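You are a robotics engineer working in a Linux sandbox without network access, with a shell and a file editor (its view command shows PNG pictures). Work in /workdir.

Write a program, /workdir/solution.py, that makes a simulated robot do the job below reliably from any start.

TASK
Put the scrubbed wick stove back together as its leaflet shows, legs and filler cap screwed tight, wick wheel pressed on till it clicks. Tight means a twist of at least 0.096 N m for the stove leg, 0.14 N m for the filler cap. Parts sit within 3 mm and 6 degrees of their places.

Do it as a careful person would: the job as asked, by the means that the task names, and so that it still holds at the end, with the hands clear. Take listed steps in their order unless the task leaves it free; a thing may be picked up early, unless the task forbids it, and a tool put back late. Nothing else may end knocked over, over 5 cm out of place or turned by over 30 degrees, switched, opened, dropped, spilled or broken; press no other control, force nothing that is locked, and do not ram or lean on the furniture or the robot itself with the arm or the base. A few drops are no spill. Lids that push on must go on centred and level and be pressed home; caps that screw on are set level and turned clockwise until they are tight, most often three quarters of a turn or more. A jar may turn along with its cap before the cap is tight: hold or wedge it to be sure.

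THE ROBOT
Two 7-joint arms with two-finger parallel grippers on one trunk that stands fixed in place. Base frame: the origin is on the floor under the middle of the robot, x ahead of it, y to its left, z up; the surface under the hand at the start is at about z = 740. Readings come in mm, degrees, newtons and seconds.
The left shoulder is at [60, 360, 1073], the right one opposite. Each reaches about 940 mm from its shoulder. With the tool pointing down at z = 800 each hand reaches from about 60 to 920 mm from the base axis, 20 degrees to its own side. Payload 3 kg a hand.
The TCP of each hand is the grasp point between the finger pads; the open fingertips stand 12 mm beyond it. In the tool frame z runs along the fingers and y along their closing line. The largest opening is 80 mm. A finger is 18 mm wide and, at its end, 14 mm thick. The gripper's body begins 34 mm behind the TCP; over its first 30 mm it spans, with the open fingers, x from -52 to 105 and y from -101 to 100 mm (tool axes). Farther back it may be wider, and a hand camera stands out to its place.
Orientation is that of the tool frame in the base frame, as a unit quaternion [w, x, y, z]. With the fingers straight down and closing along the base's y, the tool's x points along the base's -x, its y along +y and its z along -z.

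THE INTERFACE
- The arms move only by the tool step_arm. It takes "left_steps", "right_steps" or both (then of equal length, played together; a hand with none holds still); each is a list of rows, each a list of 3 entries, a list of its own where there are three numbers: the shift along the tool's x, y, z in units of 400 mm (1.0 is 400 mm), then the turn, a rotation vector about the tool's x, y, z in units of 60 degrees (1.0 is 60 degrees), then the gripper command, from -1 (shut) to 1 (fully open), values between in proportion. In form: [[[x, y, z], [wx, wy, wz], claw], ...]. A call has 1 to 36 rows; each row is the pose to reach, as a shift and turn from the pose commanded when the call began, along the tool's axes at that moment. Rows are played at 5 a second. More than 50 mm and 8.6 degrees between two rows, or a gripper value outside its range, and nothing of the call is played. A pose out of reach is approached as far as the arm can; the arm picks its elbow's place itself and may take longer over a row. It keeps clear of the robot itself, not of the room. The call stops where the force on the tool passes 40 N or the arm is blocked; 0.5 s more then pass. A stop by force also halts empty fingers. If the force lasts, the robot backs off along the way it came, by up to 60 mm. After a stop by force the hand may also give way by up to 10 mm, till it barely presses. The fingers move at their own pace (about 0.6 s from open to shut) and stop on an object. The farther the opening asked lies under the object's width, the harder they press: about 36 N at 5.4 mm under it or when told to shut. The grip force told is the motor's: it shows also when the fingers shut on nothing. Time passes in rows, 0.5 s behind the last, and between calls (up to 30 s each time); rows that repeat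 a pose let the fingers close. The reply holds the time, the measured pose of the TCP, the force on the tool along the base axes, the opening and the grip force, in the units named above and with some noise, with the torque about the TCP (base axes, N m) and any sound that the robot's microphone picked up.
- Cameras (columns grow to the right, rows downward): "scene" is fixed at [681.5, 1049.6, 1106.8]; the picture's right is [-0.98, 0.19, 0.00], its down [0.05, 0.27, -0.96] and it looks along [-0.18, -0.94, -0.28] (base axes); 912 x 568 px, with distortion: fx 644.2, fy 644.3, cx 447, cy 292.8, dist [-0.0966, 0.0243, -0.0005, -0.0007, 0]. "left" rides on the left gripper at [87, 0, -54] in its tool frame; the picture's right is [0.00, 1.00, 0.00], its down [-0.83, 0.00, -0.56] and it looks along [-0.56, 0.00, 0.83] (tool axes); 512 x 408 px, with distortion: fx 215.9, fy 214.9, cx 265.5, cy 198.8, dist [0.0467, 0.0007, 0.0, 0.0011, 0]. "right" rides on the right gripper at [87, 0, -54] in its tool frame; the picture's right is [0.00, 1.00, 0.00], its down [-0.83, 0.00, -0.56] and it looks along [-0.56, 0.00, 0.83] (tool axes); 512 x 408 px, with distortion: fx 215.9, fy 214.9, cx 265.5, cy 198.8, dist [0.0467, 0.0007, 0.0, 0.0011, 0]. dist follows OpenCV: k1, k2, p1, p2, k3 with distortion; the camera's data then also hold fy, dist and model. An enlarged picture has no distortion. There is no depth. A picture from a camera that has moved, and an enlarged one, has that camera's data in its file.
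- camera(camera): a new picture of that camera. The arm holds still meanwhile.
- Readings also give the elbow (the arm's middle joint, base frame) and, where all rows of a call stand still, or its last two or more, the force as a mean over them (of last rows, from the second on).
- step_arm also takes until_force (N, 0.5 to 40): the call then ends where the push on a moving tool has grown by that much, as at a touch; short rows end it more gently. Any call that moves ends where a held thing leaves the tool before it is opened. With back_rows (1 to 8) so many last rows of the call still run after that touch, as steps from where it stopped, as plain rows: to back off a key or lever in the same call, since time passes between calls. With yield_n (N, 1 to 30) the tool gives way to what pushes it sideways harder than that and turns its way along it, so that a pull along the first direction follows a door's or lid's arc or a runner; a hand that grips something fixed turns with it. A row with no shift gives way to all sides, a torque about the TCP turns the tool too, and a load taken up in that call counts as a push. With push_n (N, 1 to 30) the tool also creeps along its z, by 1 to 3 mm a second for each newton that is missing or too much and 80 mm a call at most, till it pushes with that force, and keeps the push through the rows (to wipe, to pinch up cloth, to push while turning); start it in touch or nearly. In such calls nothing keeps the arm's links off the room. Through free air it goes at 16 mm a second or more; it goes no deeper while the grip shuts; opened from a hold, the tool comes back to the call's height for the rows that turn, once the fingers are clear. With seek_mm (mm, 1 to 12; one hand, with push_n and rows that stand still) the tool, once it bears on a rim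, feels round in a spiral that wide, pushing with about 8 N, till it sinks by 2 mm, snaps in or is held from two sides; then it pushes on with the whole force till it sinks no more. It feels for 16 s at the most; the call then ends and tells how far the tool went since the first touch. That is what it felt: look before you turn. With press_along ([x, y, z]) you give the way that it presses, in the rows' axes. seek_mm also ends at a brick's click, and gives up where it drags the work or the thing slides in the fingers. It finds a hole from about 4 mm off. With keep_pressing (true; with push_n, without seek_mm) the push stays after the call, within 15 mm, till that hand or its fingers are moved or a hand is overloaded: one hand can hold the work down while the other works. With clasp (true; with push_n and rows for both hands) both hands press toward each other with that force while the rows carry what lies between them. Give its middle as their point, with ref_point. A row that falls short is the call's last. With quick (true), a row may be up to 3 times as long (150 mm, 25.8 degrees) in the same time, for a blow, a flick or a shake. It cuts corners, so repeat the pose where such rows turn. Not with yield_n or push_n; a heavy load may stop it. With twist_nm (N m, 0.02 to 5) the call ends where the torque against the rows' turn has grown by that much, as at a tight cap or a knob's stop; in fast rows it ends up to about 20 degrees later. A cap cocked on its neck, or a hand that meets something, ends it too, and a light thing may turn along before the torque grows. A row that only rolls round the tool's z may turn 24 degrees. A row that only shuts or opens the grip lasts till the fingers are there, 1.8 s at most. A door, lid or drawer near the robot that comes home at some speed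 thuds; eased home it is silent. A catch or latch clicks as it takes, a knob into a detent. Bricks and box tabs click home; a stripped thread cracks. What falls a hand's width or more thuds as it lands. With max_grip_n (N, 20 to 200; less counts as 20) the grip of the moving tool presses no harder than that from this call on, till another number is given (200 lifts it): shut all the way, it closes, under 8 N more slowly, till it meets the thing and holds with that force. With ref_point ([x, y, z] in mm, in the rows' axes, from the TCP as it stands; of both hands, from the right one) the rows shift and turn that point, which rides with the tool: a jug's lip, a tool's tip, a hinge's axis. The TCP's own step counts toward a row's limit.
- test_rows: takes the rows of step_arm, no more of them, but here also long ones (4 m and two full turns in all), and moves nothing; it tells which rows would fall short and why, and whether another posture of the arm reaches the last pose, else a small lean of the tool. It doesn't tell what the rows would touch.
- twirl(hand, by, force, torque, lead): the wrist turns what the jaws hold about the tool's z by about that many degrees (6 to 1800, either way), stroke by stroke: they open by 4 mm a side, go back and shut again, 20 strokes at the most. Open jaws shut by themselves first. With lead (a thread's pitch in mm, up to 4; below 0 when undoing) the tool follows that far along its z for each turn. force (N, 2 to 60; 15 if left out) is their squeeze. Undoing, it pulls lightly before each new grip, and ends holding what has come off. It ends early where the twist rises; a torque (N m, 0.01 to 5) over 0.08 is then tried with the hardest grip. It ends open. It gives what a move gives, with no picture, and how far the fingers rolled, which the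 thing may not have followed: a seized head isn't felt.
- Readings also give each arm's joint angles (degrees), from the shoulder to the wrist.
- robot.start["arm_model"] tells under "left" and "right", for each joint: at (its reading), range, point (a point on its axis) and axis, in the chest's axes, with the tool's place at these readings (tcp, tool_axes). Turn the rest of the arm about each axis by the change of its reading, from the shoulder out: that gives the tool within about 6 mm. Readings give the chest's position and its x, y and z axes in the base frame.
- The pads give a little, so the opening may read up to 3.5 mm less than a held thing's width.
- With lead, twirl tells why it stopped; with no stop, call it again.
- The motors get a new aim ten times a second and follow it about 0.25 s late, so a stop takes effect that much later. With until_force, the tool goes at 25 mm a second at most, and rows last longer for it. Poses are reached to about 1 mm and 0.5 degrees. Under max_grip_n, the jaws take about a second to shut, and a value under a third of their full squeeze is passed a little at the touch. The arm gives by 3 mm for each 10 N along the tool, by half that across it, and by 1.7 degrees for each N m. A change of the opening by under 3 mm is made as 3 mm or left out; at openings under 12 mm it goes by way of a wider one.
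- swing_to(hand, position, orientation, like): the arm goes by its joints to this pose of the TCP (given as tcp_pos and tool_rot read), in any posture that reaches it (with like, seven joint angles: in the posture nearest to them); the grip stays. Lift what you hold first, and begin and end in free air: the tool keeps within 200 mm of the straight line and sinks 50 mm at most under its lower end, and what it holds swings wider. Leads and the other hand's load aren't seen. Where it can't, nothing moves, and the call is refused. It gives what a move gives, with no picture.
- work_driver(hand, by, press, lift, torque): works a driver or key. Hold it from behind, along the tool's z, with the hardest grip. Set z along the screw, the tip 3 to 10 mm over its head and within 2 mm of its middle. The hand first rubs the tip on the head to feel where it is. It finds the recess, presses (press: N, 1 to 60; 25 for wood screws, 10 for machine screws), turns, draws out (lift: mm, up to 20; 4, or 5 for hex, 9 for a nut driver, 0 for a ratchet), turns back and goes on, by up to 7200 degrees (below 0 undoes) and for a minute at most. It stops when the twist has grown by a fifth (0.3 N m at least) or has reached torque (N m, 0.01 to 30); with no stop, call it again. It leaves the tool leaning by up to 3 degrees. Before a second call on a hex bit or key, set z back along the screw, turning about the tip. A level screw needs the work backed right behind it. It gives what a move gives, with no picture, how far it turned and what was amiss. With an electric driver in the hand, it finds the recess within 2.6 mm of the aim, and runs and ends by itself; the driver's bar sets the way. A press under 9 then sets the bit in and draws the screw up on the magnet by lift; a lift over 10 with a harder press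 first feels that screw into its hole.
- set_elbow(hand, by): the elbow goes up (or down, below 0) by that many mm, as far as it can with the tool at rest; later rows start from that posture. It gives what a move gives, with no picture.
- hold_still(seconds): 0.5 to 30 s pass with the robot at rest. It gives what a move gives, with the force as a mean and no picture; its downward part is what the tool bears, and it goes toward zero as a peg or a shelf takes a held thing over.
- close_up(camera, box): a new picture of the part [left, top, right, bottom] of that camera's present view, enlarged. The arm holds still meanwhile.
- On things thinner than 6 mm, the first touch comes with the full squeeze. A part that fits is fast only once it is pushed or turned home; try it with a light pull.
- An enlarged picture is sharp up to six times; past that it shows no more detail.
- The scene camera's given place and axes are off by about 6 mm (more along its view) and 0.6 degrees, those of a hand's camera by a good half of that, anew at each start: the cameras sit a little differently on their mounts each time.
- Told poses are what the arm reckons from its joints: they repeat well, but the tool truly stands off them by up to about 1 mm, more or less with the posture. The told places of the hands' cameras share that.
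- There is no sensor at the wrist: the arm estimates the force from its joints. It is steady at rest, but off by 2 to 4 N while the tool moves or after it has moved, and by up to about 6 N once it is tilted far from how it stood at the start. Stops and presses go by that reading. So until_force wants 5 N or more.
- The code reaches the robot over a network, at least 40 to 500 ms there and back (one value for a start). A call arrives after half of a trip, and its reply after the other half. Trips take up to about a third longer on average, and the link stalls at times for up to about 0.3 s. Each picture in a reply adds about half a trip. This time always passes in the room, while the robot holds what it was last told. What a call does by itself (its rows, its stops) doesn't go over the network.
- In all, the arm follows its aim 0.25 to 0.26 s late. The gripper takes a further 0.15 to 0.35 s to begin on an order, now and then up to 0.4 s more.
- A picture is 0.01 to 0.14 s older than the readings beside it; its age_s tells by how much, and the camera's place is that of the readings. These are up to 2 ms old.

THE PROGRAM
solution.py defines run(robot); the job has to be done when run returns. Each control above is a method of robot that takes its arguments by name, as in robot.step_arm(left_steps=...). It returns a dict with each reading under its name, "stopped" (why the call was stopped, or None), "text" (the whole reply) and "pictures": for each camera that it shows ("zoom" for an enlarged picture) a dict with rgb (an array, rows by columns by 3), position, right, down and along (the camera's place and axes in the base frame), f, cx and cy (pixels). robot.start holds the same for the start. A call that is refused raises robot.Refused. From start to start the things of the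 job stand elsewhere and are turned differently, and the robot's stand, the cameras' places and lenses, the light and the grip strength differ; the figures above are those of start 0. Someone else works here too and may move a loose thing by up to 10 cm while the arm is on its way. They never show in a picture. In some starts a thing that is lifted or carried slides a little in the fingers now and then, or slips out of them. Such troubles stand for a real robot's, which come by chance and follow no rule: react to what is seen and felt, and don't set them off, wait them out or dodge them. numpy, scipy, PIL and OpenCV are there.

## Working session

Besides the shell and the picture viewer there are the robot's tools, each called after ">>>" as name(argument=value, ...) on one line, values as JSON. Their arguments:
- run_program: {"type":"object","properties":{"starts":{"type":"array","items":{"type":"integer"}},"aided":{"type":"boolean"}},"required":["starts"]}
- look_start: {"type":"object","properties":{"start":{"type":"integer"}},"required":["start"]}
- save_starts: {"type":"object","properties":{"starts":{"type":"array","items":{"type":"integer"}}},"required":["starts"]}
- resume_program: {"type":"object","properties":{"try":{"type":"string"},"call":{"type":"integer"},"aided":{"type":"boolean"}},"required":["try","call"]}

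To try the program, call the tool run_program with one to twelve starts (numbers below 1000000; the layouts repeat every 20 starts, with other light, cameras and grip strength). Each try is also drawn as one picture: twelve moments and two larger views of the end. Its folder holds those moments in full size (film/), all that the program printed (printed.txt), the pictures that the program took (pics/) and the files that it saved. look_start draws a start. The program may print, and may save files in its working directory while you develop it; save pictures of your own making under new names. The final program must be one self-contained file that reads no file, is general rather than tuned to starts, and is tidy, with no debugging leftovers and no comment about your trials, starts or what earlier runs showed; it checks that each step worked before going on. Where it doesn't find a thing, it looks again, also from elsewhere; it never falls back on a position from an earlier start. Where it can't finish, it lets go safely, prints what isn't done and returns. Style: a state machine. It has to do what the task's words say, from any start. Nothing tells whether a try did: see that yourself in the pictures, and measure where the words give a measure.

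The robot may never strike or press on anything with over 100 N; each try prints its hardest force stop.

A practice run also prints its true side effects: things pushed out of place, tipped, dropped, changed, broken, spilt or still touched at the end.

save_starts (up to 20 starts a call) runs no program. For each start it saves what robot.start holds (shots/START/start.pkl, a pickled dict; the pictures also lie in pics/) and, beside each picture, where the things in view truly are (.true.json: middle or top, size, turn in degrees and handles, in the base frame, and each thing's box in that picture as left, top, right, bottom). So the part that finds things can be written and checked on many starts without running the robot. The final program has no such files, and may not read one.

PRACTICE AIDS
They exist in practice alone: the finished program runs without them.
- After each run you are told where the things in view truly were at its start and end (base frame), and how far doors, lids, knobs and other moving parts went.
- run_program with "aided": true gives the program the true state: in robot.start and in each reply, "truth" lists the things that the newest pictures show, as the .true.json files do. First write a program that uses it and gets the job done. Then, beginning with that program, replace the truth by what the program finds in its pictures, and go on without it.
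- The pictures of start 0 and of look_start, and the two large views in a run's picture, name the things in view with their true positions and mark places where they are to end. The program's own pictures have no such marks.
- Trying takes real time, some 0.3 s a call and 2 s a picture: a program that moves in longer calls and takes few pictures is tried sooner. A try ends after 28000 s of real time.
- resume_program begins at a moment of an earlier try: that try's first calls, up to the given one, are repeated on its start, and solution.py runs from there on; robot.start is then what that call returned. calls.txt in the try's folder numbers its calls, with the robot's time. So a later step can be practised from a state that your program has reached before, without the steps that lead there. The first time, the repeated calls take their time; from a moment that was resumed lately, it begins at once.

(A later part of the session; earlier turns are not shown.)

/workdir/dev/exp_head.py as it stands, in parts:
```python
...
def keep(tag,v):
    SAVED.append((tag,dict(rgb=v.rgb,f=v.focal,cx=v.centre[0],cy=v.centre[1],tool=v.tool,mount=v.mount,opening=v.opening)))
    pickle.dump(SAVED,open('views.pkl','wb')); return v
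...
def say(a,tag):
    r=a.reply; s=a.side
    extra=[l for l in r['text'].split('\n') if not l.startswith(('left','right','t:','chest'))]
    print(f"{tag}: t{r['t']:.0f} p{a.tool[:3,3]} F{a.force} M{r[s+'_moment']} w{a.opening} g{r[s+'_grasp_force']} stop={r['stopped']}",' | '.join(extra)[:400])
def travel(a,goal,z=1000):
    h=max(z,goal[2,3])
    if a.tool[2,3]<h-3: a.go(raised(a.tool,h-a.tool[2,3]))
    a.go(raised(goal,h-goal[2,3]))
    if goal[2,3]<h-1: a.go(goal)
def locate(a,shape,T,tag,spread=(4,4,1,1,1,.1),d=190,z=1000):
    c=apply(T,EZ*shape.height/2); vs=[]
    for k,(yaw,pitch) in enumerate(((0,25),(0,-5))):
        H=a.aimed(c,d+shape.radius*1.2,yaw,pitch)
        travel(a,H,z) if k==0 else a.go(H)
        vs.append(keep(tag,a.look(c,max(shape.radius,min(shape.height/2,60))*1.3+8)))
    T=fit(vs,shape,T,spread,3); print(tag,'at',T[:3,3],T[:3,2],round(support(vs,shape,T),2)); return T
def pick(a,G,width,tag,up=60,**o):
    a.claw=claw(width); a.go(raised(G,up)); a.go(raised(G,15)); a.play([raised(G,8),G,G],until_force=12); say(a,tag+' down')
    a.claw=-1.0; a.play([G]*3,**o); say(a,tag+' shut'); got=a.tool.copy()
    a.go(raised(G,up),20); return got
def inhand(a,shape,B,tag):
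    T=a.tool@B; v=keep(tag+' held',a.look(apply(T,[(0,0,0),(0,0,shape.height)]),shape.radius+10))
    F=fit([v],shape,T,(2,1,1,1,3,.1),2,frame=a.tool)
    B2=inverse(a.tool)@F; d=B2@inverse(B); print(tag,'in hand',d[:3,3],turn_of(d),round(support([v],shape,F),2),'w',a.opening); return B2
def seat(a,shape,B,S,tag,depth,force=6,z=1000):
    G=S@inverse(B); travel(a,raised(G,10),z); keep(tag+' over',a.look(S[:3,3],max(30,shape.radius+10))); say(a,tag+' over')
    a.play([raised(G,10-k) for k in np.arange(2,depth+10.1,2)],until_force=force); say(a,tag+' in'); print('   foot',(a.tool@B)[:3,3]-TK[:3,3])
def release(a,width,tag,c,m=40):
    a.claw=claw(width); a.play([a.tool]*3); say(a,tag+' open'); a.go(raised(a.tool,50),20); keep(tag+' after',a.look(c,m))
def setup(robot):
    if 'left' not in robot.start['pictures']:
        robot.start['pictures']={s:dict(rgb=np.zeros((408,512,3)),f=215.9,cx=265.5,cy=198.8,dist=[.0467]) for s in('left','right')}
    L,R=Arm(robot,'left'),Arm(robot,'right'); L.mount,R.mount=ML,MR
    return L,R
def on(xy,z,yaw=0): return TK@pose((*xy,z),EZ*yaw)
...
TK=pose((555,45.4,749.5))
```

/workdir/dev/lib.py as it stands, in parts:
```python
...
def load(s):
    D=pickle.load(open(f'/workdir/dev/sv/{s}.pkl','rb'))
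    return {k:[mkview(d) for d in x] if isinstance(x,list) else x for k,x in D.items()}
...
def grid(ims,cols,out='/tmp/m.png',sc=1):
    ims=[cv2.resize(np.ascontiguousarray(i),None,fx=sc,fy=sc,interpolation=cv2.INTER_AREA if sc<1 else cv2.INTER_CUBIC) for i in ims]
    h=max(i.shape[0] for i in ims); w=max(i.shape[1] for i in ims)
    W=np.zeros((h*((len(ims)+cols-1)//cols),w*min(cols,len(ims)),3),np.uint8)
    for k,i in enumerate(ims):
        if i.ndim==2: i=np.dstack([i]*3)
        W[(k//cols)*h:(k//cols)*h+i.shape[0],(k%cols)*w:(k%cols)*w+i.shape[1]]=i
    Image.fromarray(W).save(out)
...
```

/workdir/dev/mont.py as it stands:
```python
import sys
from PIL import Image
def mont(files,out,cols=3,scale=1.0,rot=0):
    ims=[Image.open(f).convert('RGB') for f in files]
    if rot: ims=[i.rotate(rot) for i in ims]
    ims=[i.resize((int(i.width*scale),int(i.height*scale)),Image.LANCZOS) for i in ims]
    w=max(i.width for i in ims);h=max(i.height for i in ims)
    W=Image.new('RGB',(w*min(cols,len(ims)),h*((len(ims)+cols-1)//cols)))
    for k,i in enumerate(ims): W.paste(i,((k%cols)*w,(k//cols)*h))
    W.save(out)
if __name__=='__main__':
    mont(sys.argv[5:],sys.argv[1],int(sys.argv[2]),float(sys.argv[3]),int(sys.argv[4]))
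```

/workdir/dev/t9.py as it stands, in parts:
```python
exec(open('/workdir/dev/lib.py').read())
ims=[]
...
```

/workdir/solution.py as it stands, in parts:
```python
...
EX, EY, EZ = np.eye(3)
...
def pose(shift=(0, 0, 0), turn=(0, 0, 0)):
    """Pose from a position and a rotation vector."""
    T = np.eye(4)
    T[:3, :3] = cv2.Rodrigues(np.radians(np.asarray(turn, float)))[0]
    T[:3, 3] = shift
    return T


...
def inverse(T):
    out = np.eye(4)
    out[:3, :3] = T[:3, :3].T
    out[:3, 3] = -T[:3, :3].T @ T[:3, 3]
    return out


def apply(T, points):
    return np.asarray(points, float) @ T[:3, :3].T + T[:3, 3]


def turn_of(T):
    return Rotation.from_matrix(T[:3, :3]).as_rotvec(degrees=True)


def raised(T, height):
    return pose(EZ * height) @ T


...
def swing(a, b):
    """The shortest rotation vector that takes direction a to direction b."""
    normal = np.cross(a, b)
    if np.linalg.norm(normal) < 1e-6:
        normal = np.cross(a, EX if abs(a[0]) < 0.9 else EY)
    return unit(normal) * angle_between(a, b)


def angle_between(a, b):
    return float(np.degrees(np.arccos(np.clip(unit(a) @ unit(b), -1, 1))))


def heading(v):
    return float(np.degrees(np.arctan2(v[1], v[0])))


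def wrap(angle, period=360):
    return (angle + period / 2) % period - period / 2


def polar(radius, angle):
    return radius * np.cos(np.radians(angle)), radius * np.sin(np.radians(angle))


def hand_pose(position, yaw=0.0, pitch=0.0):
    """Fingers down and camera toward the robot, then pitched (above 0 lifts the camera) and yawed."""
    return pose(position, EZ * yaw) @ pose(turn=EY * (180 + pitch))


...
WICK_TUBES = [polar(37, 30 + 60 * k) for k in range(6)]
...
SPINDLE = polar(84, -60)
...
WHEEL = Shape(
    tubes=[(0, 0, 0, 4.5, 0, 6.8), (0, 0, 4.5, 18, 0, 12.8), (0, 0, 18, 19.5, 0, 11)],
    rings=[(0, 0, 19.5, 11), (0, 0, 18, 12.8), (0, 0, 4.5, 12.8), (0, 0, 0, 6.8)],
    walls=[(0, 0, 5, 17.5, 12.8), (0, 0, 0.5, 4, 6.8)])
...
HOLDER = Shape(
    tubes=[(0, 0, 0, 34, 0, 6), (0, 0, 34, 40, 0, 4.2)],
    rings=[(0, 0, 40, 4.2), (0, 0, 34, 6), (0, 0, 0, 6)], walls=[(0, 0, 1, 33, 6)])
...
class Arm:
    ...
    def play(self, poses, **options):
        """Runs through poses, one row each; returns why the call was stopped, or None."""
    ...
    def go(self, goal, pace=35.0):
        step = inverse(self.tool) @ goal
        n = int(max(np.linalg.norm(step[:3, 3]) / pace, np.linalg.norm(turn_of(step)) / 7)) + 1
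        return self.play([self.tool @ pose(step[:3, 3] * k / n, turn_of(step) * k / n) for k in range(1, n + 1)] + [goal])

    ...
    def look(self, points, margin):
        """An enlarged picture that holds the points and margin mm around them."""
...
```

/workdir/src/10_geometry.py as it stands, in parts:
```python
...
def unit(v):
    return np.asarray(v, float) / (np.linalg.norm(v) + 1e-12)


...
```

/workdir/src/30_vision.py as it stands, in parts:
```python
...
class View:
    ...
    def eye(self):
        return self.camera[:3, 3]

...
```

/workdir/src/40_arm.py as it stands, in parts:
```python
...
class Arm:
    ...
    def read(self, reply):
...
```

>>> run_program(starts=[0])

```text
start 0: the program ran to its end; ended at 120 s after 42 calls; force stops 0; side effects: none; picture: runs/010_start0/film.png
truly, at the start (base frame, mm): brass wick holder middle [534.0, 316.0, 770.0], turned -107.0 degrees; brass wick holder middle [570.0, 298.0, 770.0], turned 176.0 degrees; brass wick holder middle [510.0, 492.0, 760.0], turned -1.0 degrees; brass wick holder middle [458.0, 196.0, 770.0], turned 116.0 degrees; brass wick holder middle [426.0, 372.0, 760.0], turned 0.0 degrees; brass wick holder middle [519.0, 230.0, 770.0], turned -107.0 degrees; wick trough middle [525.0, -155.0, 762.0], turned -90.0 degrees; narrow flame sleeve middle [643.0, 227.0, 785.0], turned -118.0 degrees; wide flame sleeve middle [760.0, 154.0, 786.0], turned -113.0 degrees; chimney jacket middle [756.0, 5.0, 798.0], turned 93.0 degrees; flame spreader middle [495.0, -280.0, 762.0], turned -90.0 degrees; stove top plate middle [725.0, 421.0, 757.0], turned 89.0 degrees; pot stand middle [736.0, -364.0, 766.0], turned -4.0 degrees; fuel strainer middle [571.0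, -273.0, 761.0], turned -128.0 degrees; stove leg middle [495.0, 350.0, 823.0], turned -90.0 degrees; stove leg middle [495.0, 400.0, 823.0], turned -90.0 degrees
truly, at the end (base frame, mm): brass wick holder middle [534.0, 316.0, 770.0], turned -107.0 degrees; brass wick holder middle [570.0, 298.0, 770.0], turned 176.0 degrees; brass wick holder middle [510.0, 492.0, 760.0], turned -1.0 degrees; brass wick holder middle [458.0, 196.0, 770.0], turned 116.0 degrees; brass wick holder middle [426.0, 372.0, 760.0], turned 0.0 degrees; brass wick holder middle [519.0, 230.0, 770.0], turned -107.0 degrees; wick trough middle [525.0, -155.0, 762.0], turned -90.0 degrees; narrow flame sleeve middle [643.0, 227.0, 785.0], turned -118.0 degrees; wide flame sleeve middle [760.0, 154.0, 786.0], turned -113.0 degrees; chimney jacket middle [756.0, 5.0, 798.0], turned 93.0 degrees; flame spreader middle [495.0, -280.0, 762.0], turned -90.0 degrees; stove top plate middle [725.0, 421.0, 757.0], turned 89.0 degrees; pot stand middle [736.0, -364.0, 766.0], turned -4.0 degrees; stove leg middle [495.0, 350.0, 823.0], turned -90.0 degrees; stove leg middle [495.0, 400.0, 823.0], turned -90.0 degrees; stove leg middle [495.0, 450.0, 823.0], turned -90.0 degrees
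6  45.8 828.4] F[ 2.   0.7 -0.6] M[-0.18, 0.01, 0.06] w21.1 g36.0 stop=stopped in row 14 (right hand): the force on the tool changed by as much as was asked; the commanded pose now lies on the row's line, as far along as the tool got stopped in row 14 (right hand): the force on the tool changed by as much as was asked; the commanded pose now lies on the row's line, as far along as the tool got
   foot [-82.23   0.42  55.26]
strainer open: t27 p[472.6  45.8 828.4] F[ 2.   0.7 -0.5] M[-0.18, 0.02, 0.05] w34.3 g0.1 stop=None 
cap at [ 582.44 -366.52  749.15] [ 0.02 -0.01  1.  ] 0.65
cap down: t42 p[ 582.6 -366.1  768.5] F[ 1.4  0.1 -0.1] M[-0.19, 0.02, 0.28] w50.2 g0.1 stop=None 
cap shut: t44 p[ 582.7 -366.8  770. ] F[1.4 0.5 0.6] M[-0.18, 0.26, 0.22] w31.4 g35.8 stop=None 
cap in hand [-1.28 -0.22  0.42] [ 0.34 -0.83  0.  ] 0.85 w 31.4
cap over: t52 p[471.1  44.8 859.1] F[1.6 0.7 0.3] M[-0.05, 0.24, 0.09] w31.4 g35.9 stop=None 
cap in: t56 p[470.8  45.3 831.6] F[ 0.5  0.8 -0.4] M[-0.22, -0.04, 0.15] w31.4 g35.7 stop=stopped in row 15 (right hand): the force on the tool changed by as much as was asked; the commanded pose now lies on the row's line, as far along as the tool got stopped in row 15 (right hand): the force on the tool changed by as much as was asked; the commanded pose now lies on the row's line, as far along as the tool got
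   foot [-82.71  -0.17  60.84]
twirl: t119 p[471.4  44.2 828.1] F[ 1.7  0.7 -1.7] M[-0.32, 0.19, 0.23] w48.5 g0.1 stop=the twist at the wrist rose to the torque asked for fingers rolled: 678.0 | strokes: 7 | stopped: the twist at the wrist rose to the torque asked for
t: 118.6
left_tcp_pos: [450.0, 479.8, 1100.1]
left_tool_rot: [0.0, 0.0, 1.0, 0.0]
left_contact_force: [-1.2, 0.0, 0.1]
left_mean force: [-1.19, -0.02, 0.1]
left_moment: [0.09, -0.08, -0.06]
left_gripper_width: 79.9
left_grasp_force: 0.1
left_joint angles: [-8.0, -26.0, -8.2, 140.5, -3.9, 65.3, -13.7]
left_elbow: [-6.0, 363.0, 1392.8]
right_tcp_pos: [471.4, 44.2, 828.1]
right_tool_rot: [-0.001, -0.545, 0.839, -0.006]
right_contact_force: [1.7, 0.7, -1.7]
right_mean force: [1.69, 0.72, -1.71]
right_moment: [-0.32, 0.19, 0.23]
right_gripper_width: 48.5
right_grasp_force: 0.1
right_joint angles: [38.9, 27.0, 5.5, 121.2, -5.7, 32.2, -17.3]
right_elbow: [224.0, -218.0, 1316.9]
chest position: [-0.0, 0.0, 1073.0]
chest axes: [[1.0, 0.0, 0.0], [0.0, 1.0, 0.0], [0.0, 0.0, 1.0]]
fingers rolled: 678.0
strokes: 7
stopped: the twist at the wrist rose to the torque asked for
```

```bash
cd /workdir && head -8 runs/010_start0/printed.txt | cut -c1-220; cat > dev/show.py <<'E'
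import sys
exec(open('/workdir/dev/lib.py').read())
S=pickle.load(open(sys.argv[1]+'/views.pkl','rb'))
sel=S if len(sys.argv)<3 else eval('[S[i] for i in '+sys.argv[2]+']')
ims=[]
for t,d in sel:
    im=np.ascontiguousarray(d['rgb']).copy(); cv2.putText(im,t,(5,25),0,.9,(255,255,0),2); ims.append(im)
print(len(S)); grid(ims,int(sys.argv[3]) if len(sys.argv)>3 else 4,sc=float(sys.argv[4]) if len(sys.argv)>4 else .7)
E
python3 dev/show.py runs/010_start0
```

```text
strainer at [ 571.45 -272.56  748.43] [-0.  0.  1.] 0.84
strainer down: t12 p[ 571.4 -272.5  772.3] F[ 1.9  0.1 -1.1] M[-0.32, 0.08, 0.22] w39.9 g0.0 stop=None 
strainer shut: t13 p[ 571.4 -272.4  772.4] F[ 1.9  0.2 -1.1] M[-0.32, 0.07, 0.22] w21.1 g36.1 stop=None 
strainer in hand [-0.24  0.16 -0.33] [-0.29  0.86  0.  ] 0.45 w 21.1
strainer over: t22 p[471.6  44.  848.7] F[-0.9 -0.7  1.3] M[-0.04, -0.07, 0.14] w21.1 g35.7 stop=None 
strainer in: t25 p[472.6  45.8 828.4] F[ 2.   0.7 -0.6] M[-0.18, 0.01, 0.06] w21.1 g36.0 stop=stopped in row 14 (right hand): the force on the tool changed by as much as was asked; the commanded pose now lies on the row'
   foot [-82.23   0.42  55.26]
strainer open: t27 p[472.6  45.8 828.4] F[ 2.   0.7 -0.5] M[-0.18, 0.02, 0.05] w34.3 g0.1 stop=None 
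12
```

View /tmp/m.png

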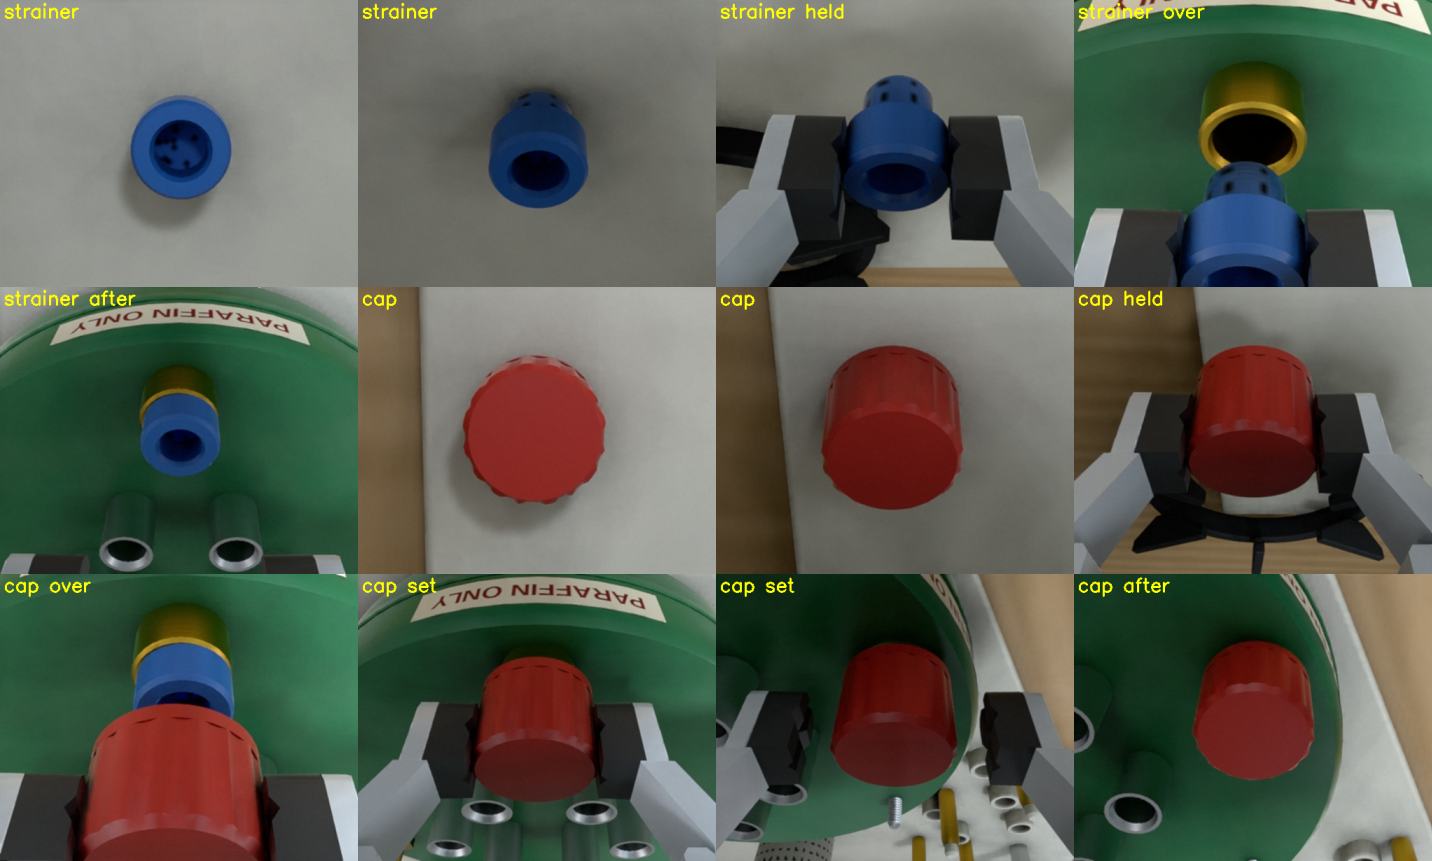

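```bash
cd /workdir && python3 - <<'E'
import pickle,numpy as np
np.set_printoptions(precision=2,suppress=True,linewidth=170)
s=pickle.load(open('shots/0/start.pkl','rb'))
print([k for k in s])
m=s['arm_model']['left']
print(m.keys() if isinstance(m,dict) else m)
for k,v in m.items():
    if isinstance(v,list) and isinstance(v[0],dict):
        for j in v: print(j)
    else: print(k,v)
E
cat > dev/exp2.py <<'E'
def path(a,poses):
    rows=[]
    for T in poses:
        s=inverse(a.tool)@T; rows.append([(s[:3,3]/400).tolist(),(turn_of(s)/60).tolist(),1.0])
    r=a.robot.test_rows(**{a.side+'_steps':rows}); print({k:v for k,v in r.items() if k!='pictures'})
def run(robot):
    L,R=setup(robot)
    travel(R,hand_pose((450,-480,1100)))
    W=pose((421.3,249.8,752.6),swing(EZ,-EX))@pose(-EZ*11)
    W=locate(L,WHEEL,W,'wheel',spread=(3,3,1,10,10,10))
    c=apply(W,EZ*12); yaw=heading(W[:3,2])%360
    path(L,[hand_pose(c+EZ*200,yaw/2,20),hand_pose(c+EZ*200,yaw,45),hand_pose(c,yaw,45),hand_pose(c+(700,0,0),yaw,45)])
    path(L,[hand_pose(c+EZ*200,-yaw/2,20),hand_pose(c+EZ*200,-yaw,45),hand_pose(c,-yaw,45)])
    path(L,[hand_pose(c+EZ*200,yaw/2,20)])
    L.go(hand_pose(c+EZ*200,yaw/2,20)); L.go(hand_pose(c+EZ*200,yaw,43))
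    G=pick(L,hand_pose(c+EZ*5.5+W[:3,2]*4,yaw,43),44,'wheel'); B=inhand(L,WHEEL,inverse(G)@W,'wheel')
    print(L.joints)
    best=min(range(0,360,5),key=lambda y:angle_between((on(SPINDLE,67,y)@inverse(B))[:3,0]*(1,1,0),(*polar(1,-90),0)))
    seat(L,WHEEL,B,on(SPINDLE,67,best),'wheel',20,force=8); print(L.joints)
    keep('wheel set',L.look(apply(TK,(*SPINDLE,65)),30))
    G=L.tool.copy()
    L.play([raised(G,-k) for k in np.arange(1,22,1)],until_force=32); say(L,'press'); print('   foot',(L.tool@B)[:3,3]-TK[:3,3])
    keep('wheel set',L.look(apply(TK,(*SPINDLE,65)),30))
    release(L,40,'wheel',apply(TK,(*SPINDLE,70)))
    L.go(raised(L.tool,150)); L.go(hand_pose((520,230,1020)))
    for k,p in enumerate([(519,230,750),(534,316,750),(570,298,750),(458,196,750),(426,372,740),(510,492,740)]):
        T=locate(L,HOLDER,pose(p),'holder',d=210 if k<4 else 260)
        yaw,pitch=[(0,0),(-40,0),(0,0),(0,0),(0,-20),(90,-25)][k]
        G=hand_pose(T[:3,3]+EZ*37,yaw,pitch)
        if k==4: G=hand_pose(T[:3,3]+EZ*37,0,0)
        if k==5: G=hand_pose(T[:3,3]+EZ*37,90,0)
        L.go(raised(G,200)); G=pick(L,G,26,'holder',up=170); B=inhand(L,HOLDER,inverse(G)@T,'holder')
        xy=WICK_TUBES[k]; want=wrap(heading(xy)+90,180)
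        best=min(range(0,360,2),key=lambda y:abs(wrap(heading(-(on(xy,72,y)@inverse(B))[:3,0])-want)))
        seat(L,HOLDER,B,on(xy,72,best),'holder',30,force=6,z=960); release(L,20,'holder',apply(TK,(*xy,75)))
    L.go(raised(L.tool,100))
E
cat src/[1-4]0_*.py dev/exp_head.py dev/exp2.py > solution.py; tail -2 runs/010_start0/calls.txt
```

```text
['stopped', 'text', 't', 'left_tcp_pos', 'left_tool_rot', 'left_contact_force', 'left_moment', 'left_gripper_width', 'left_grasp_force', 'left_joint angles', 'left_elbow', 'right_tcp_pos', 'right_tool_rot', 'right_contact_force', 'right_moment', 'right_gripper_width', 'right_grasp_force', 'right_joint angles', 'right_elbow', 'chest position', 'chest axes', 'pictures', 'arm_model']
dict_keys(['at', 'range', 'point', 'axis', 'slides', 'tcp', 'tool_axes'])
at [-1.17, -11.6, 1.21, 136.62, 0.3, 54.99, -0.15]
range [[-164.0, 164.0], [-99.0, 99.0], [-164.0, 164.0], [6.0, 174.0], [-164.0, 164.0], [-33.0, 179.0], [-209.0, 119.0]]
point [[60.0, 360.0, 0.0], [60.0, 360.0, 0.0], [-3.5, 358.7, 309.5], [77.3, 358.6, 326.1], [439.1, 359.2, 173.3], [439.1, 359.2, 173.3], [527.1, 359.4, 66.3]]
axis [[0.0, 0.0, -1.0], [-0.0204, 0.9998, 0.0], [0.201, 0.0041, -0.9796], [0.0003, 1.0, 0.0042], [-0.8189, -0.0022, 0.5739], [-0.0027, 1.0, 0.0], [0.0002, 0.0, 1.0]]
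slides [False, False, False, False, False, False, False]
tcp [527.1, 359.4, -33.7]
tool_axes [[-1.0, -0.0002, 0.0002], [-0.0002, 1.0, 0.0], [-0.0002, 0.0, -1.0]]
41 120.1 s step_arm
42 120.2 s close_up
```

>>> resume_program(try="010_start0", call=42)

```text
start 0: the program crashed; ended at 155 s after 23 calls; force stops 0; side effects: stove wheel is still touched; picture: runs/011_start0/film.png
truly, at the start (base frame, mm): brass wick holder middle [534.0, 316.0, 770.0], turned -107.0 degrees; brass wick holder middle [570.0, 298.0, 770.0], turned 176.0 degrees; brass wick holder middle [510.0, 492.0, 760.0], turned -1.0 degrees; brass wick holder middle [458.0, 196.0, 770.0], turned 116.0 degrees; brass wick holder middle [426.0, 372.0, 760.0], turned 0.0 degrees; brass wick holder middle [519.0, 230.0, 770.0], turned -107.0 degrees; wick trough middle [525.0, -155.0, 762.0], turned -90.0 degrees; narrow flame sleeve middle [643.0, 227.0, 785.0], turned -118.0 degrees; wide flame sleeve middle [760.0, 154.0, 786.0], turned -113.0 degrees; chimney jacket middle [756.0, 5.0, 798.0], turned 93.0 degrees; flame spreader middle [495.0, -280.0, 762.0], turned -90.0 degrees; stove top plate middle [725.0, 421.0, 757.0], turned 89.0 degrees; pot stand middle [736.0, -364.0, 766.0], turned -4.0 degrees; fuel strainer middle [571.0, -273.0, 761.0], turned -128.0 degrees; stove leg middle [495.0, 350.0, 823.0], turned -90.0 degrees; stove leg middle [495.0, 400.0, 823.0], turned -90.0 degrees
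truly, at the end (base frame, mm): brass wick holder middle [534.0, 316.0, 770.0], turned -107.0 degrees; brass wick holder middle [570.0, 298.0, 770.0], turned 176.0 degrees; brass wick holder middle [510.0, 492.0, 760.0], turned -1.0 degrees; brass wick holder middle [458.0, 196.0, 770.0], turned 116.0 degrees; brass wick holder middle [426.0, 372.0, 760.0], turned 0.0 degrees; brass wick holder middle [519.0, 230.0, 770.0], turned -107.0 degrees; wick trough middle [525.0, -155.0, 762.0], turned -90.0 degrees; narrow flame sleeve middle [643.0, 227.0, 785.0], turned -118.0 degrees; wide flame sleeve middle [760.0, 154.0, 786.0], turned -113.0 degrees; chimney jacket middle [756.0, 5.0, 798.0], turned 93.0 degrees; flame spreader middle [495.0, -280.0, 762.0], turned -90.0 degrees; stove top plate middle [725.0, 421.0, 757.0], turned 89.0 degrees; pot stand middle [736.0, -364.0, 766.0], turned -4.0 degrees; stove leg middle [495.0, 350.0, 823.0], turned -90.0 degrees; stove leg middle [495.0, 400.0, 823.0], turned -90.0 degrees; stove leg middle [495.0, 450.0, 823.0], turned -90.0 degrees
wheel at [433.16 250.51 752.12] [-1.   -0.06  0.  ] 0.6
{'stopped': None, 'text': 'left hand would fall short: row 4 (row 4: the arm is stretched; short by 183.0 mm and 0.0 degrees; no clear posture reaches the last pose from here)', 'left hand would fall short': 'row 4 (row 4: the arm is stretched; short by 183.0 mm and 0.0 degrees; no clear posture reaches the last pose from here)'}
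{'stopped': None, 'text': 'left hand would fall short: row 3 (row 3: joint 5, 7 at its end (1 is at the shoulder); short by 10.0 mm and 0.0 degrees; another posture of the arm reaches the last pose)', 'left hand would fall short': 'row 3 (row 3: joint 5, 7 at its end (1 is at the shoulder); short by 10.0 mm and 0.0 degrees; another posture of the arm reaches the last pose)'}
{'stopped': None, 'text': 'every row is in reach', 'every row is in reach': ''}
wheel down: t145 p[417.9 249.4 758.2] F[0.6 2.3 0.4] M[-0.26, 0.06, 0.07] w43.9 g0.1 stop=None 
wheel shut: t147 p[417.2 249.4 757.2] F[0.  1.6 0.3] M[-0.08, 0.06, 0.02] w25.1 g36.3 stop=None 
wheel in hand [0.37 0.42 0.1 ] [-0.22 -1.5   0.  ] 0.62 w 25.1
[-57.8 -60.9 116.2 156.2 155.8  22.2 106.9]
wheel over: t155 p[465.4 173.8 984.9] F[-0.2  2.8 -0.5] M[-0.24, 0.01, -0.05] w25.1 g36.0 stop=None 
Traceback (most recent call last):
  File "solution.py", line 560, in run
    seat(L,WHEEL,B,on(SPINDLE,67,best),'wheel',20,force=8); print(L.joints)
    ~~~~^^^^^^^^^^^^^^^^^^^^^^^^^^^^^^^^^^^^^^^^^^^^^^^^^^
  File "solution.py", line 530, in seat
    a.play([raised(G,10-k) for k in np.arange(2,depth+10.1,2)],until_force=force); say(a,tag+' in'); print('   foot',(a.tool@B)[:3,3]-TK[:3,3])
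    ~~~~~~^^^^^^^^^^^^^^^^^^^^^^^^^^^^^^^^^^^^^^^^^^^^^^^^^^^^^^^^^^^^^^^^^^^^^^^
  File "solution.py", line 451, in play
    reply = self.read(self.robot.step_arm(**{self.side + "_steps": rows}, **options))
                      ~~~~~~~~~~~~~~~~~~~^^^^^^^^^^^^^^^^^^^^^^^^^^^^^^^^^^^^^^^^^^^
Refused: row 1 steps farther than a row can; nothing moved
```

```bash
cd /workdir && tail -12 runs/011_start0/calls.txt; python3 dev/mont.py /tmp/m.png 3 0.6 0 runs/011_start0/film/0[89]* runs/011_start0/film/1*; ls runs/011_start0/film; python3 dev/show.py runs/011_start0 "range(4)" 4 .7; cp /tmp/m.png /tmp/m2.png
```

```text
53 137.2 s step_arm
54 140.9 s step_arm
55 142.5 s step_arm
56 143.8 s step_arm
57 145.3 s step_arm
58 147.0 s step_arm
59 148.7 s step_arm
60 148.9 s close_up
61 151.0 s step_arm
62 152.7 s step_arm
63 154.8 s step_arm
64 155.0 s close_up
00_0s.png
01_5s.png
02_17s.png
03_25s.png
04_30s.png
05_42s.png
06_47s.png
07_119s.png
08_127s.png
09_133s.png
10_149s.png
11_155s.png
4
```

View /workdir/runs/011_start0/film.png

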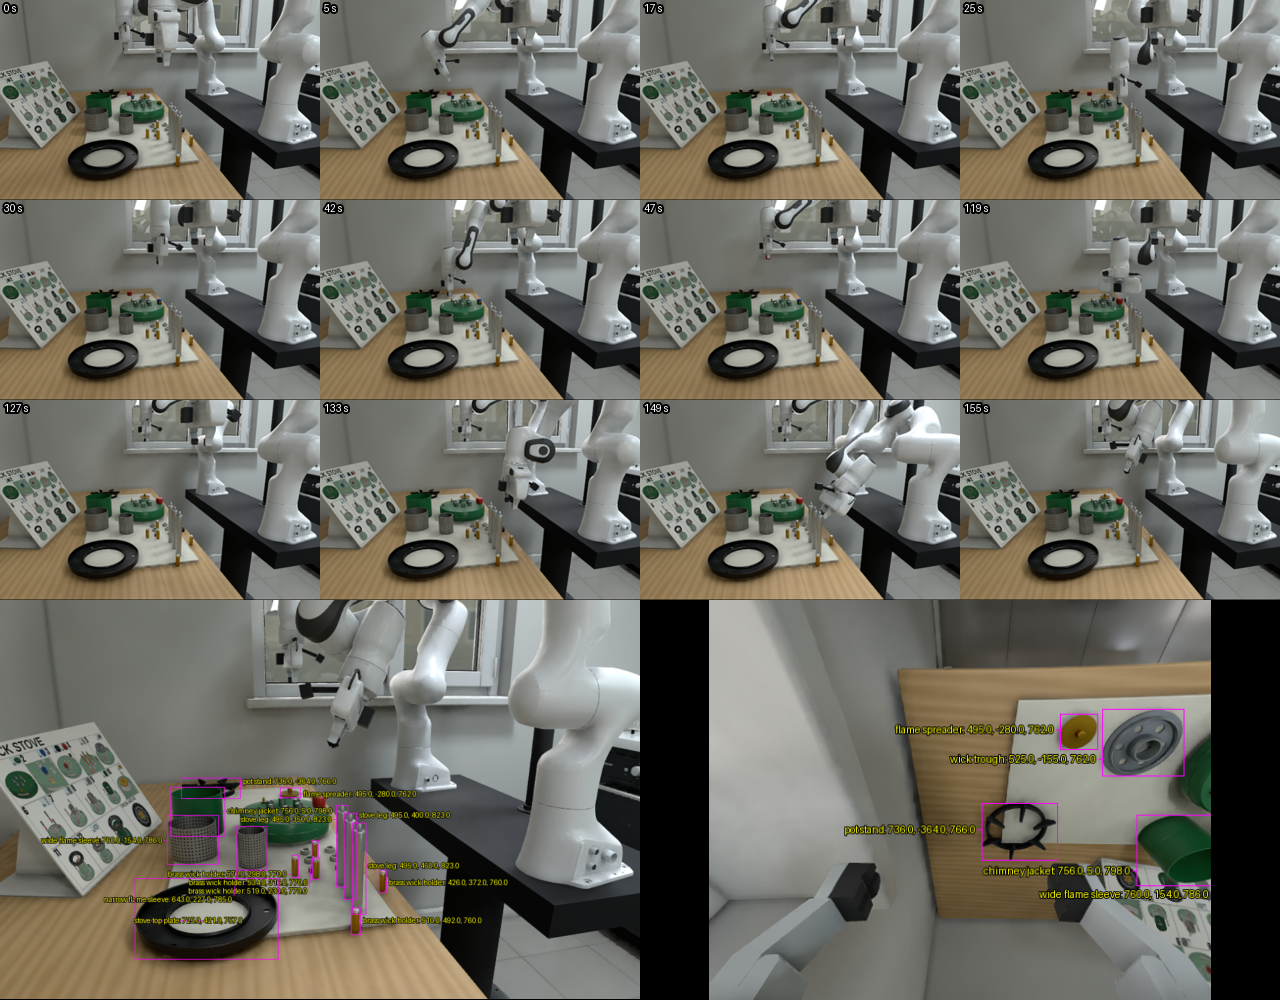

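```bash
cd /workdir && cat >> dev/exp_head.py <<'E'
def swingto(a,T,like):
    x,y,z,w=Rotation.from_matrix(T[:3,:3]).as_quat()
    a.read(a.robot.swing_to(hand=a.side,position=T[:3,3].tolist(),orientation=[w,x,y,z],like=list(like))); say(a,'swing'); print(a.joints)
E
sed -i "s/stop={r\['stopped'\]}\",' | '.join(extra)\[:400\])/\",' | '.join(extra)[:110])/" dev/exp_head.py
cat > dev/exp2.py <<'E'
def run(robot):
    L,R=setup(robot); L.claw=-1.0
    W=pose((433.16,250.51,752.12),swing(EZ,(-1,-.06,0)))
    B=inhand(L,WHEEL,inverse(hand_pose((417.2,249.4,757.2),183.4,43))@W,'wheel')
    L.go(raised(L.tool,260))
    best=min(range(0,360,5),key=lambda y:angle_between((on(SPINDLE,67,y)@inverse(B))[:3,0]*(1,1,0),(*polar(1,70),0)))
    best=min(range(0,360,5),key=lambda y:angle_between((on(SPINDLE,67,y)@inverse(B))[:3,0]*(1,1,0),(*polar(1,-130),0)))
    swingto(L,raised(on(SPINDLE,67,best)@inverse(B),220),(30,0,0,120,0,50,-40))
    seat(L,WHEEL,B,on(SPINDLE,67,best),'wheel',20,force=8); print(L.joints)
    keep('wheel set',L.look(apply(TK,(*SPINDLE,65)),30))
    G=L.tool.copy()
    L.play([raised(G,-k) for k in np.arange(1,22,1)],until_force=32); say(L,'press'); print('   foot',(L.tool@B)[:3,3]-TK[:3,3])
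    keep('wheel set',L.look(apply(TK,(*SPINDLE,65)),30))
    release(L,40,'wheel',apply(TK,(*SPINDLE,70)))
    L.go(raised(L.tool,200)); swingto(L,hand_pose((520,230,1080)),(0,-11,0,136,0,55,0))
    for k,p in enumerate([(519,230,750),(534,316,750),(570,298,750),(458,196,750),(426,372,740),(510,492,740)]):
        T=locate(L,HOLDER,pose(p),'holder',d=230 if k<4 else 260)
        yaw,pitch=[(0,0),(60,0),(0,0),(0,0),(0,0),(90,0)][k]
        G=hand_pose(T[:3,3]+EZ*37,yaw,pitch)
        travel(L,raised(G,200)); G=pick(L,G,26,'holder',up=170); B=inhand(L,HOLDER,inverse(G)@T,'holder')
        xy=WICK_TUBES[k]; want=wrap(heading(xy)+90,180)
        best=min(range(0,360,2),key=lambda y:abs(wrap(heading(-(on(xy,72,y)@inverse(B))[:3,0])-want)))
        seat(L,HOLDER,B,on(xy,72,best),'holder',30,force=6,z=960); release(L,20,'holder',apply(TK,(*xy,75)))
        if k==3: break
    L.go(raised(L.tool,100))
E
cat src/[1-4]0_*.py dev/exp_head.py dev/exp2.py > solution.py
```

```text
(no output)
```

>>> resume_program(try="011_start0", call=59)

```text
start 0: the program crashed; ended at 152 s after 3 calls; force stops 0; side effects: stove wheel is still touched; picture: runs/012_start0/film.png
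truly, at the start (base frame, mm): brass wick holder middle [534.0, 316.0, 770.0], turned -107.0 degrees; brass wick holder middle [570.0, 298.0, 770.0], turned 176.0 degrees; brass wick holder middle [510.0, 492.0, 760.0], turned -1.0 degrees; brass wick holder middle [458.0, 196.0, 770.0], turned 116.0 degrees; brass wick holder middle [426.0, 372.0, 760.0], turned 0.0 degrees; brass wick holder middle [519.0, 230.0, 770.0], turned -107.0 degrees; wick trough middle [525.0, -155.0, 762.0], turned -90.0 degrees; narrow flame sleeve middle [643.0, 227.0, 785.0], turned -118.0 degrees; wide flame sleeve middle [760.0, 154.0, 786.0], turned -113.0 degrees; chimney jacket middle [756.0, 5.0, 798.0], turned 93.0 degrees; flame spreader middle [495.0, -280.0, 762.0], turned -90.0 degrees; stove top plate middle [725.0, 421.0, 757.0], turned 89.0 degrees; pot stand middle [736.0, -364.0, 766.0], turned -4.0 degrees; fuel strainer middle [571.0, -273.0, 761.0], turned -128.0 degrees; stove leg middle [495.0, 350.0, 823.0], turned -90.0 degrees; stove leg middle [495.0, 400.0, 823.0], turned -90.0 degrees
truly, at the end (base frame, mm): brass wick holder middle [534.0, 316.0, 770.0], turned -107.0 degrees; brass wick holder middle [570.0, 298.0, 770.0], turned 176.0 degrees; brass wick holder middle [510.0, 492.0, 760.0], turned -1.0 degrees; brass wick holder middle [458.0, 196.0, 770.0], turned 116.0 degrees; brass wick holder middle [426.0, 372.0, 760.0], turned 0.0 degrees; brass wick holder middle [519.0, 230.0, 770.0], turned -107.0 degrees; wick trough middle [525.0, -155.0, 762.0], turned -90.0 degrees; narrow flame sleeve middle [643.0, 227.0, 785.0], turned -118.0 degrees; wide flame sleeve middle [760.0, 154.0, 786.0], turned -113.0 degrees; chimney jacket middle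 [756.0, 5.0, 798.0], turned 93.0 degrees; flame spreader middle [495.0, -280.0, 762.0], turned -90.0 degrees; stove top plate middle [725.0, 421.0, 757.0], turned 89.0 degrees; pot stand middle [736.0, -364.0, 766.0], turned -4.0 degrees; stove leg middle [495.0, 350.0, 823.0], turned -90.0 degrees; stove leg middle [495.0, 400.0, 823.0], turned -90.0 degrees; stove leg middle [495.0, 450.0, 823.0], turned -90.0 degrees
wheel in hand [0.24 0.38 0.14] [-0.19 -1.75  0.  ] 0.69 w 25.1
Traceback (most recent call last):
  File "solution.py", line 552, in run
    swingto(L,raised(on(SPINDLE,67,best)@inverse(B),220),(30,0,0,120,0,50,-40))
    ~~~~~~~^^^^^^^^^^^^^^^^^^^^^^^^^^^^^^^^^^^^^^^^^^^^^^^^^^^^^^^^^^^^^^^^^^^^
  File "solution.py", line 544, in swingto
    a.read(a.robot.swing_to(hand=a.side,position=T[:3,3].tolist(),orientation=[w,x,y,z],like=list(like))); say(a,'swing'); print(a.joints)
           ~~~~~~~~~~~~~~~~^^^^^^^^^^^^^^^^^^^^^^^^^^^^^^^^^^^^^^^^^^^^^^^^^^^^^^^^^^^^^^^^^^^^^^^^^^^^^
Refused: it found no way there; nothing moved
```

```bash
cd /workdir && cat > src/35_kinematics.py <<'E'


# ----------------------------------------------------------------------------------- kinematics


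class Chain:
    """The joints of one arm, to foresee its posture at a pose of the tool."""

    EASY = np.array([0, 10, 0, 110, 0, 65, -45.0])              # elbow up, wrist in the middle of its range
    STIFFNESS = np.array([0.1, 0.1, 1, 0.1, 0.6, 0.1, 0.05])    # how dear each joint's way from there is

    def __init__(self, start, side):
        model = start["arm_model"][side]
        chest = pose(start["chest position"])
        chest[:3, :3] = np.transpose(start["chest axes"])
        self.zero, self.range = np.array(model["at"]), np.array(model["range"])
        self.points = apply(chest, model["point"])
        self.axes = np.array([unit(axis) for axis in model["axis"]]) @ chest[:3, :3].T
        tool = pose(model["tcp"])
        tool[:3, :3] = Rotation.from_matrix(np.transpose(model["tool_axes"])).as_matrix()
        self.tool = chest @ tool

    def forward(self, joints):
        """For rows of joint angles: the tool's poses, and a point on and the direction of each axis."""
        T = np.tile(np.eye(4), (len(joints), 1, 1))
        points, axes = [], []
        for point, axis, angle in zip(self.points, self.axes, (joints - self.zero).T):
            points.append(T[:, :3, :3] @ point + T[:, :3, 3])
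            axes.append(T[:, :3, :3] @ axis)
            step = np.tile(np.eye(4), (len(joints), 1, 1))
            step[:, :3, :3] = Rotation.from_rotvec(np.outer(angle, axis), degrees=True).as_matrix()
            step[:, :3, 3] = point - step[:, :3, :3] @ point
            T = T @ step
        return T @ self.tool, np.stack(points, 1), np.stack(axes, 1)

    def solve(self, goals):
        """The easiest joint angles for each goal, and how far (mm or degrees) they fall short of it."""
        goals = np.asarray(goals)
        joints = np.tile(self.EASY, (len(goals), 1))
        reach = goals[:, :2, 3] - self.points[0, :2]
        joints[:, 0] = -np.degrees(np.arctan2(reach[:, 1], reach[:, 0]))
        yaw = np.degrees(np.arctan2(-goals[:, 1, 0] - goals[:, 0, 1], goals[:, 1, 1] - goals[:, 0, 0]))
        joints[:, 6] = wrap(-yaw - joints[:, 0] - self.EASY[6]) + self.EASY[6]
        for pull in [0.3] * 12 + [0] * 4:
            tools, points, axes = self.forward(joints)
            turn = Rotation.from_matrix(goals[:, :3, :3] @ tools[:, :3, :3].transpose(0, 2, 1)).as_rotvec(degrees=True)
            miss = np.hstack([(goals[:, :3, 3] - tools[:, :3, 3]) / 5, turn])
            J = np.concatenate([np.radians(np.cross(axes, tools[:, None, :3, 3] - points)) / 5, axes], 2)
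            H = J @ J.transpose(0, 2, 1) + 0.002 * np.eye(7)
            g = J @ miss[..., None] + 0.002 * pull * (self.STIFFNESS * (self.EASY - joints))[..., None]
            step = np.linalg.solve(H, g)[..., 0]
            step /= np.maximum(abs(step).max(1, keepdims=True) / 25, 1)
            joints = np.clip(joints + step, self.range[:, 0] + 6, self.range[:, 1] - 6)
        return joints, abs(miss * (5, 5, 5, 1, 1, 1)).max(1)
E
cat > /tmp/a.py <<'E'
exec(open('/workdir/dev/lib.py').read())
s=pickle.load(open('shots/0/start.pkl','rb'))
C={k:Chain(s,k) for k in('left','right')}
q=np.array([[38.9, 27.0, 5.5, 121.2, -5.7, 32.2, -17.3]]); T=C['right'].forward(q)[0][0]; print(T, C['right'].solve([T]))
q=np.array([[-57.8,-60.9,116.2,156.2,155.8,22.2,106.9]]); T=C['left'].forward(q)[0][0]; print(T,C['left'].solve([T]),C['right'].solve([T]))
print(C['left'].solve([hand_pose((450,480,1100))]))
t=time.time()
for k in C:
  G=[hand_pose((597,-27,820),y,-45) for y in range(0,360,30)]
  q,m=C[k].solve(G); print(np.column_stack([range(0,360,30),q,m]).round(0))
print(time.time()-t)
E
python3 /tmp/a.py
```

```text
[[ -0.41  -0.91   0.   471.15]
 [ -0.91   0.41  -0.01  44.44]
 [  0.01  -0.01  -1.   827.84]
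 [  0.     0.     0.     1.  ]] (array([[ 32.7 ,  27.45,  11.53, 121.06, -10.87,  32.59, -13.77]]), array([0.]))
[[  0.73   0.07   0.68 416.63]
 [  0.04  -1.     0.05 250.33]
 [  0.68  -0.    -0.73 817.77]
 [  0.     0.     0.     1.  ]] (array([[  36.99,   26.04,    0.92,  168.  ,   31.88,  -27.  , -166.26]]), array([66.17])) (array([[ -67.87,  -64.46,  126.95,  103.02,   12.26,   17.85, -109.39]]), array([0.]))
(array([[-16.04, -25.76,  -0.93, 140.6 ,  -0.44,  65.16, -16.72]]), array([0.]))
[[   0.   87.   56.  -48.  120.   11.   -9.   53.    0.]
 [  30.   83.   51.  -45.  108.  -26.   26.  106.    0.]
 [  60.   35.   49.   14.   87.  -57.   74. -203.   14.]
 [  90.   40.   62.    9.   61.  -37.   95. -203.    8.]
 [ 120.   42.   85.   -7.   16.   -9.  121. -203.   14.]
 [ 150.   34.   86.    3.   14.    1.  124. -174.   24.]
 [ 180.   26.   77.    9.   31.   14.  111. -149.    0.]
 [ 210.   46.   58.  -31.   76.   62.   91.  113.   66.]
 [ 240.   -1.   50.   33.   97.   27.   48. -118.    0.]
 [ 270.  -18.   56.   52.  114.   14.   11.  -90.    0.]
 [ 300.   -4.   50.   35.  121.  -16.  -19.  -31.    0.]
 [ 330.   44.   42.   -6.  123.    8.  -27.    3.    8.]]
[[   0.   81.   51.  -41.  126.   27.  -16.   32.    0.]
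 [  30.   27.   40.    8.  129.   10.  -27.  -10.   23.]
 [  60.   25.   33.    7.  114.  115.   18. -140.    0.]
 [  90.    1.   38.   27.  114.   64.   28. -126.    0.]
 [ 120.    3.   43.   21.  102.   38.   53. -128.    0.]
 [ 150.   10.   52.   16.   81.   23.   78. -138.    0.]
 [ 180.   20.   64.   10.   57.   10.  101. -154.    0.]
 [ 210.   30.   74.    4.   36.   -2.  115. -177.    0.]
 [ 240.   37.   65.    0.   54.  -17.  104. -200.    0.]
 [ 270.   67.   59.  -36.   79.   -4.   78.  113.   13.]
 [ 300.   63.   45.  -25.  100.  -33.   55.  113.   10.]
 [ 330.   45.   35.   -7.  112.  -72.   40.  113.   13.]]
0.013556480407714844
```

```bash
cd /workdir && python3 - <<'E'
p='src/35_kinematics.py'
s=open(p).read()
old=s[s.index("        reach = goals[:, :2, 3]"):s.index("        for pull in")]
new='''        reach = goals[:, :2, 3] - self.points[0, :2]
        bearing = np.degrees(np.arctan2(reach[:, 1], reach[:, 0]))
        joints[:, 0] = bearing * np.sign(self.axes[0, 2])
        joints[:, 6] += wrap((yaw_of(goals) - bearing) * np.sign(self.axes[6, 2]) - self.EASY[6])
'''
open(p,'w').write(s.replace(old,new))
p='src/10_geometry.py'
s=open(p).read()
s+='''

def yaw_of(T):
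    """The yaw of a hand's pose, whichever way it leans."""
    return np.degrees(np.arctan2(-T[..., 1, 0] - T[..., 0, 1], T[..., 1, 1] - T[..., 0, 0]))
'''
open(p,'w').write(s)
E
cat > /tmp/a.py <<'E'
exec(open('/workdir/dev/lib.py').read())
s=pickle.load(open('shots/0/start.pkl','rb'))
C={k:Chain(s,k) for k in('left','right')}
print(C['right'].axes[[0,6]],C['right'].range[6],yaw_of(hand_pose((0,0,0),70,40)))
for k in C:
  G=[hand_pose((418,249,757),183,43),hand_pose((418,249,757),3,-28)]+[hand_pose((597,-27,820),y,-45) for y in range(0,360,45)]+[hand_pose((597,-27,820),y,60) for y in range(0,360,45)]
  q,m=C[k].solve(G); print(np.column_stack([yaw_of(np.array(G)),q,m]).round(0))
E
python3 /tmp/a.py
```

```text
[[ 0.  0.  1.]
 [ 0. -0. -1.]] [-209.  119.] 70.0
[[-177.   76.   51.  -35.  168.   12.  -27. -128.   82.]
 [   3.   43.   33.  -14.  165.   12.  -27.   24.   42.]
 [  -0.   86.   55.  -53.  119.  -27.   -8.   87.    0.]
 [  45.   71.   48.  -30.   99.  -33.   46.  113.    4.]
 [  90.   68.   69.  -40.   63.    4.   88.  113.   12.]
 [ 135.   38.   86.   -2.   14.   -4.  124. -189.   23.]
 [ 180.   26.   77.    9.   31.   13.  111. -149.    0.]
 [-135.   13.   50.   16.   86.   33.   66. -129.    0.]
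 [ -90.    5.   42.   29.  110.   62.   24. -121.    0.]
 [ -45.   17.   44.   17.  123.   -4.  -27.  -16.    4.]
 [  -0.   24.   90.   15.   13.   15.  129.   36.   35.]
 [  45.   10.   57.   17.   78.   41.   78.   47.    0.]
 [  90.    5.   43.   25.  108.   83.   38.   38.    0.]
 [ 135.   14.   50.   19.  124.  -11.  -27. -195.   74.]
 [ 180.   57.   39.  -18.  111. -115.   32.  -26.    0.]
 [-135.   62.   49.  -17.   94.  -56.   62.  -46.    0.]
 [ -90.   53.   84.  -16.   26.  -25.  114.  -47.    1.]
 [ -45.   39.   89.   -4.   12.   -4.  137.  -10.   63.]]
[[-177.   86.   55.  -27.   95.  -50.   24.  -65.    0.]
 [   3.   79.   52.  -19.   96.  -26.   23.   88.    0.]
 [  -0.   86.   55.  -54.  127.  -16.  -16.   75.    0.]
 [  45.    5.   43.   24.  129.   -7.  -27.  -21.   10.]
 [  90.    3.   37.   25.  114.   66.   29. -127.    0.]
 [ 135.    9.   47.   15.   92.   33.   67. -133.    0.]
 [ 180.   21.   63.    8.   57.   12.  101. -155.    0.]
 [-135.   35.   71.   -0.   42.   -8.  112. -190.    0.]
 [ -90.   71.   62.  -43.   79.    3.   78.  113.   10.]
 [ -45.   71.   44.  -34.  109.  -37.   39.  113.    6.]
 [  -0.   21.   89.   13.   14.   14.  131.   32.   21.]
 [  45.   37.   89.   -6.   12.   -6.  137.  -14.   40.]
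 [  90.   51.   64.  -11.   63.  -31.   99.  -40.    0.]
 [ 135.   59.   43.  -16.  104.  -63.   58.  -42.    0.]
 [ 180.   46.   34.  -10.  118. -125.   36.  -23.    0.]
 [-135.    1.   50.   25.  130.  -16.  -27. -200.   75.]
 [ -90.    2.   39.   21.  113.   82.   43.   36.    0.]
 [ -45.    6.   54.   15.   84.   40.   80.   43.    0.]]
```

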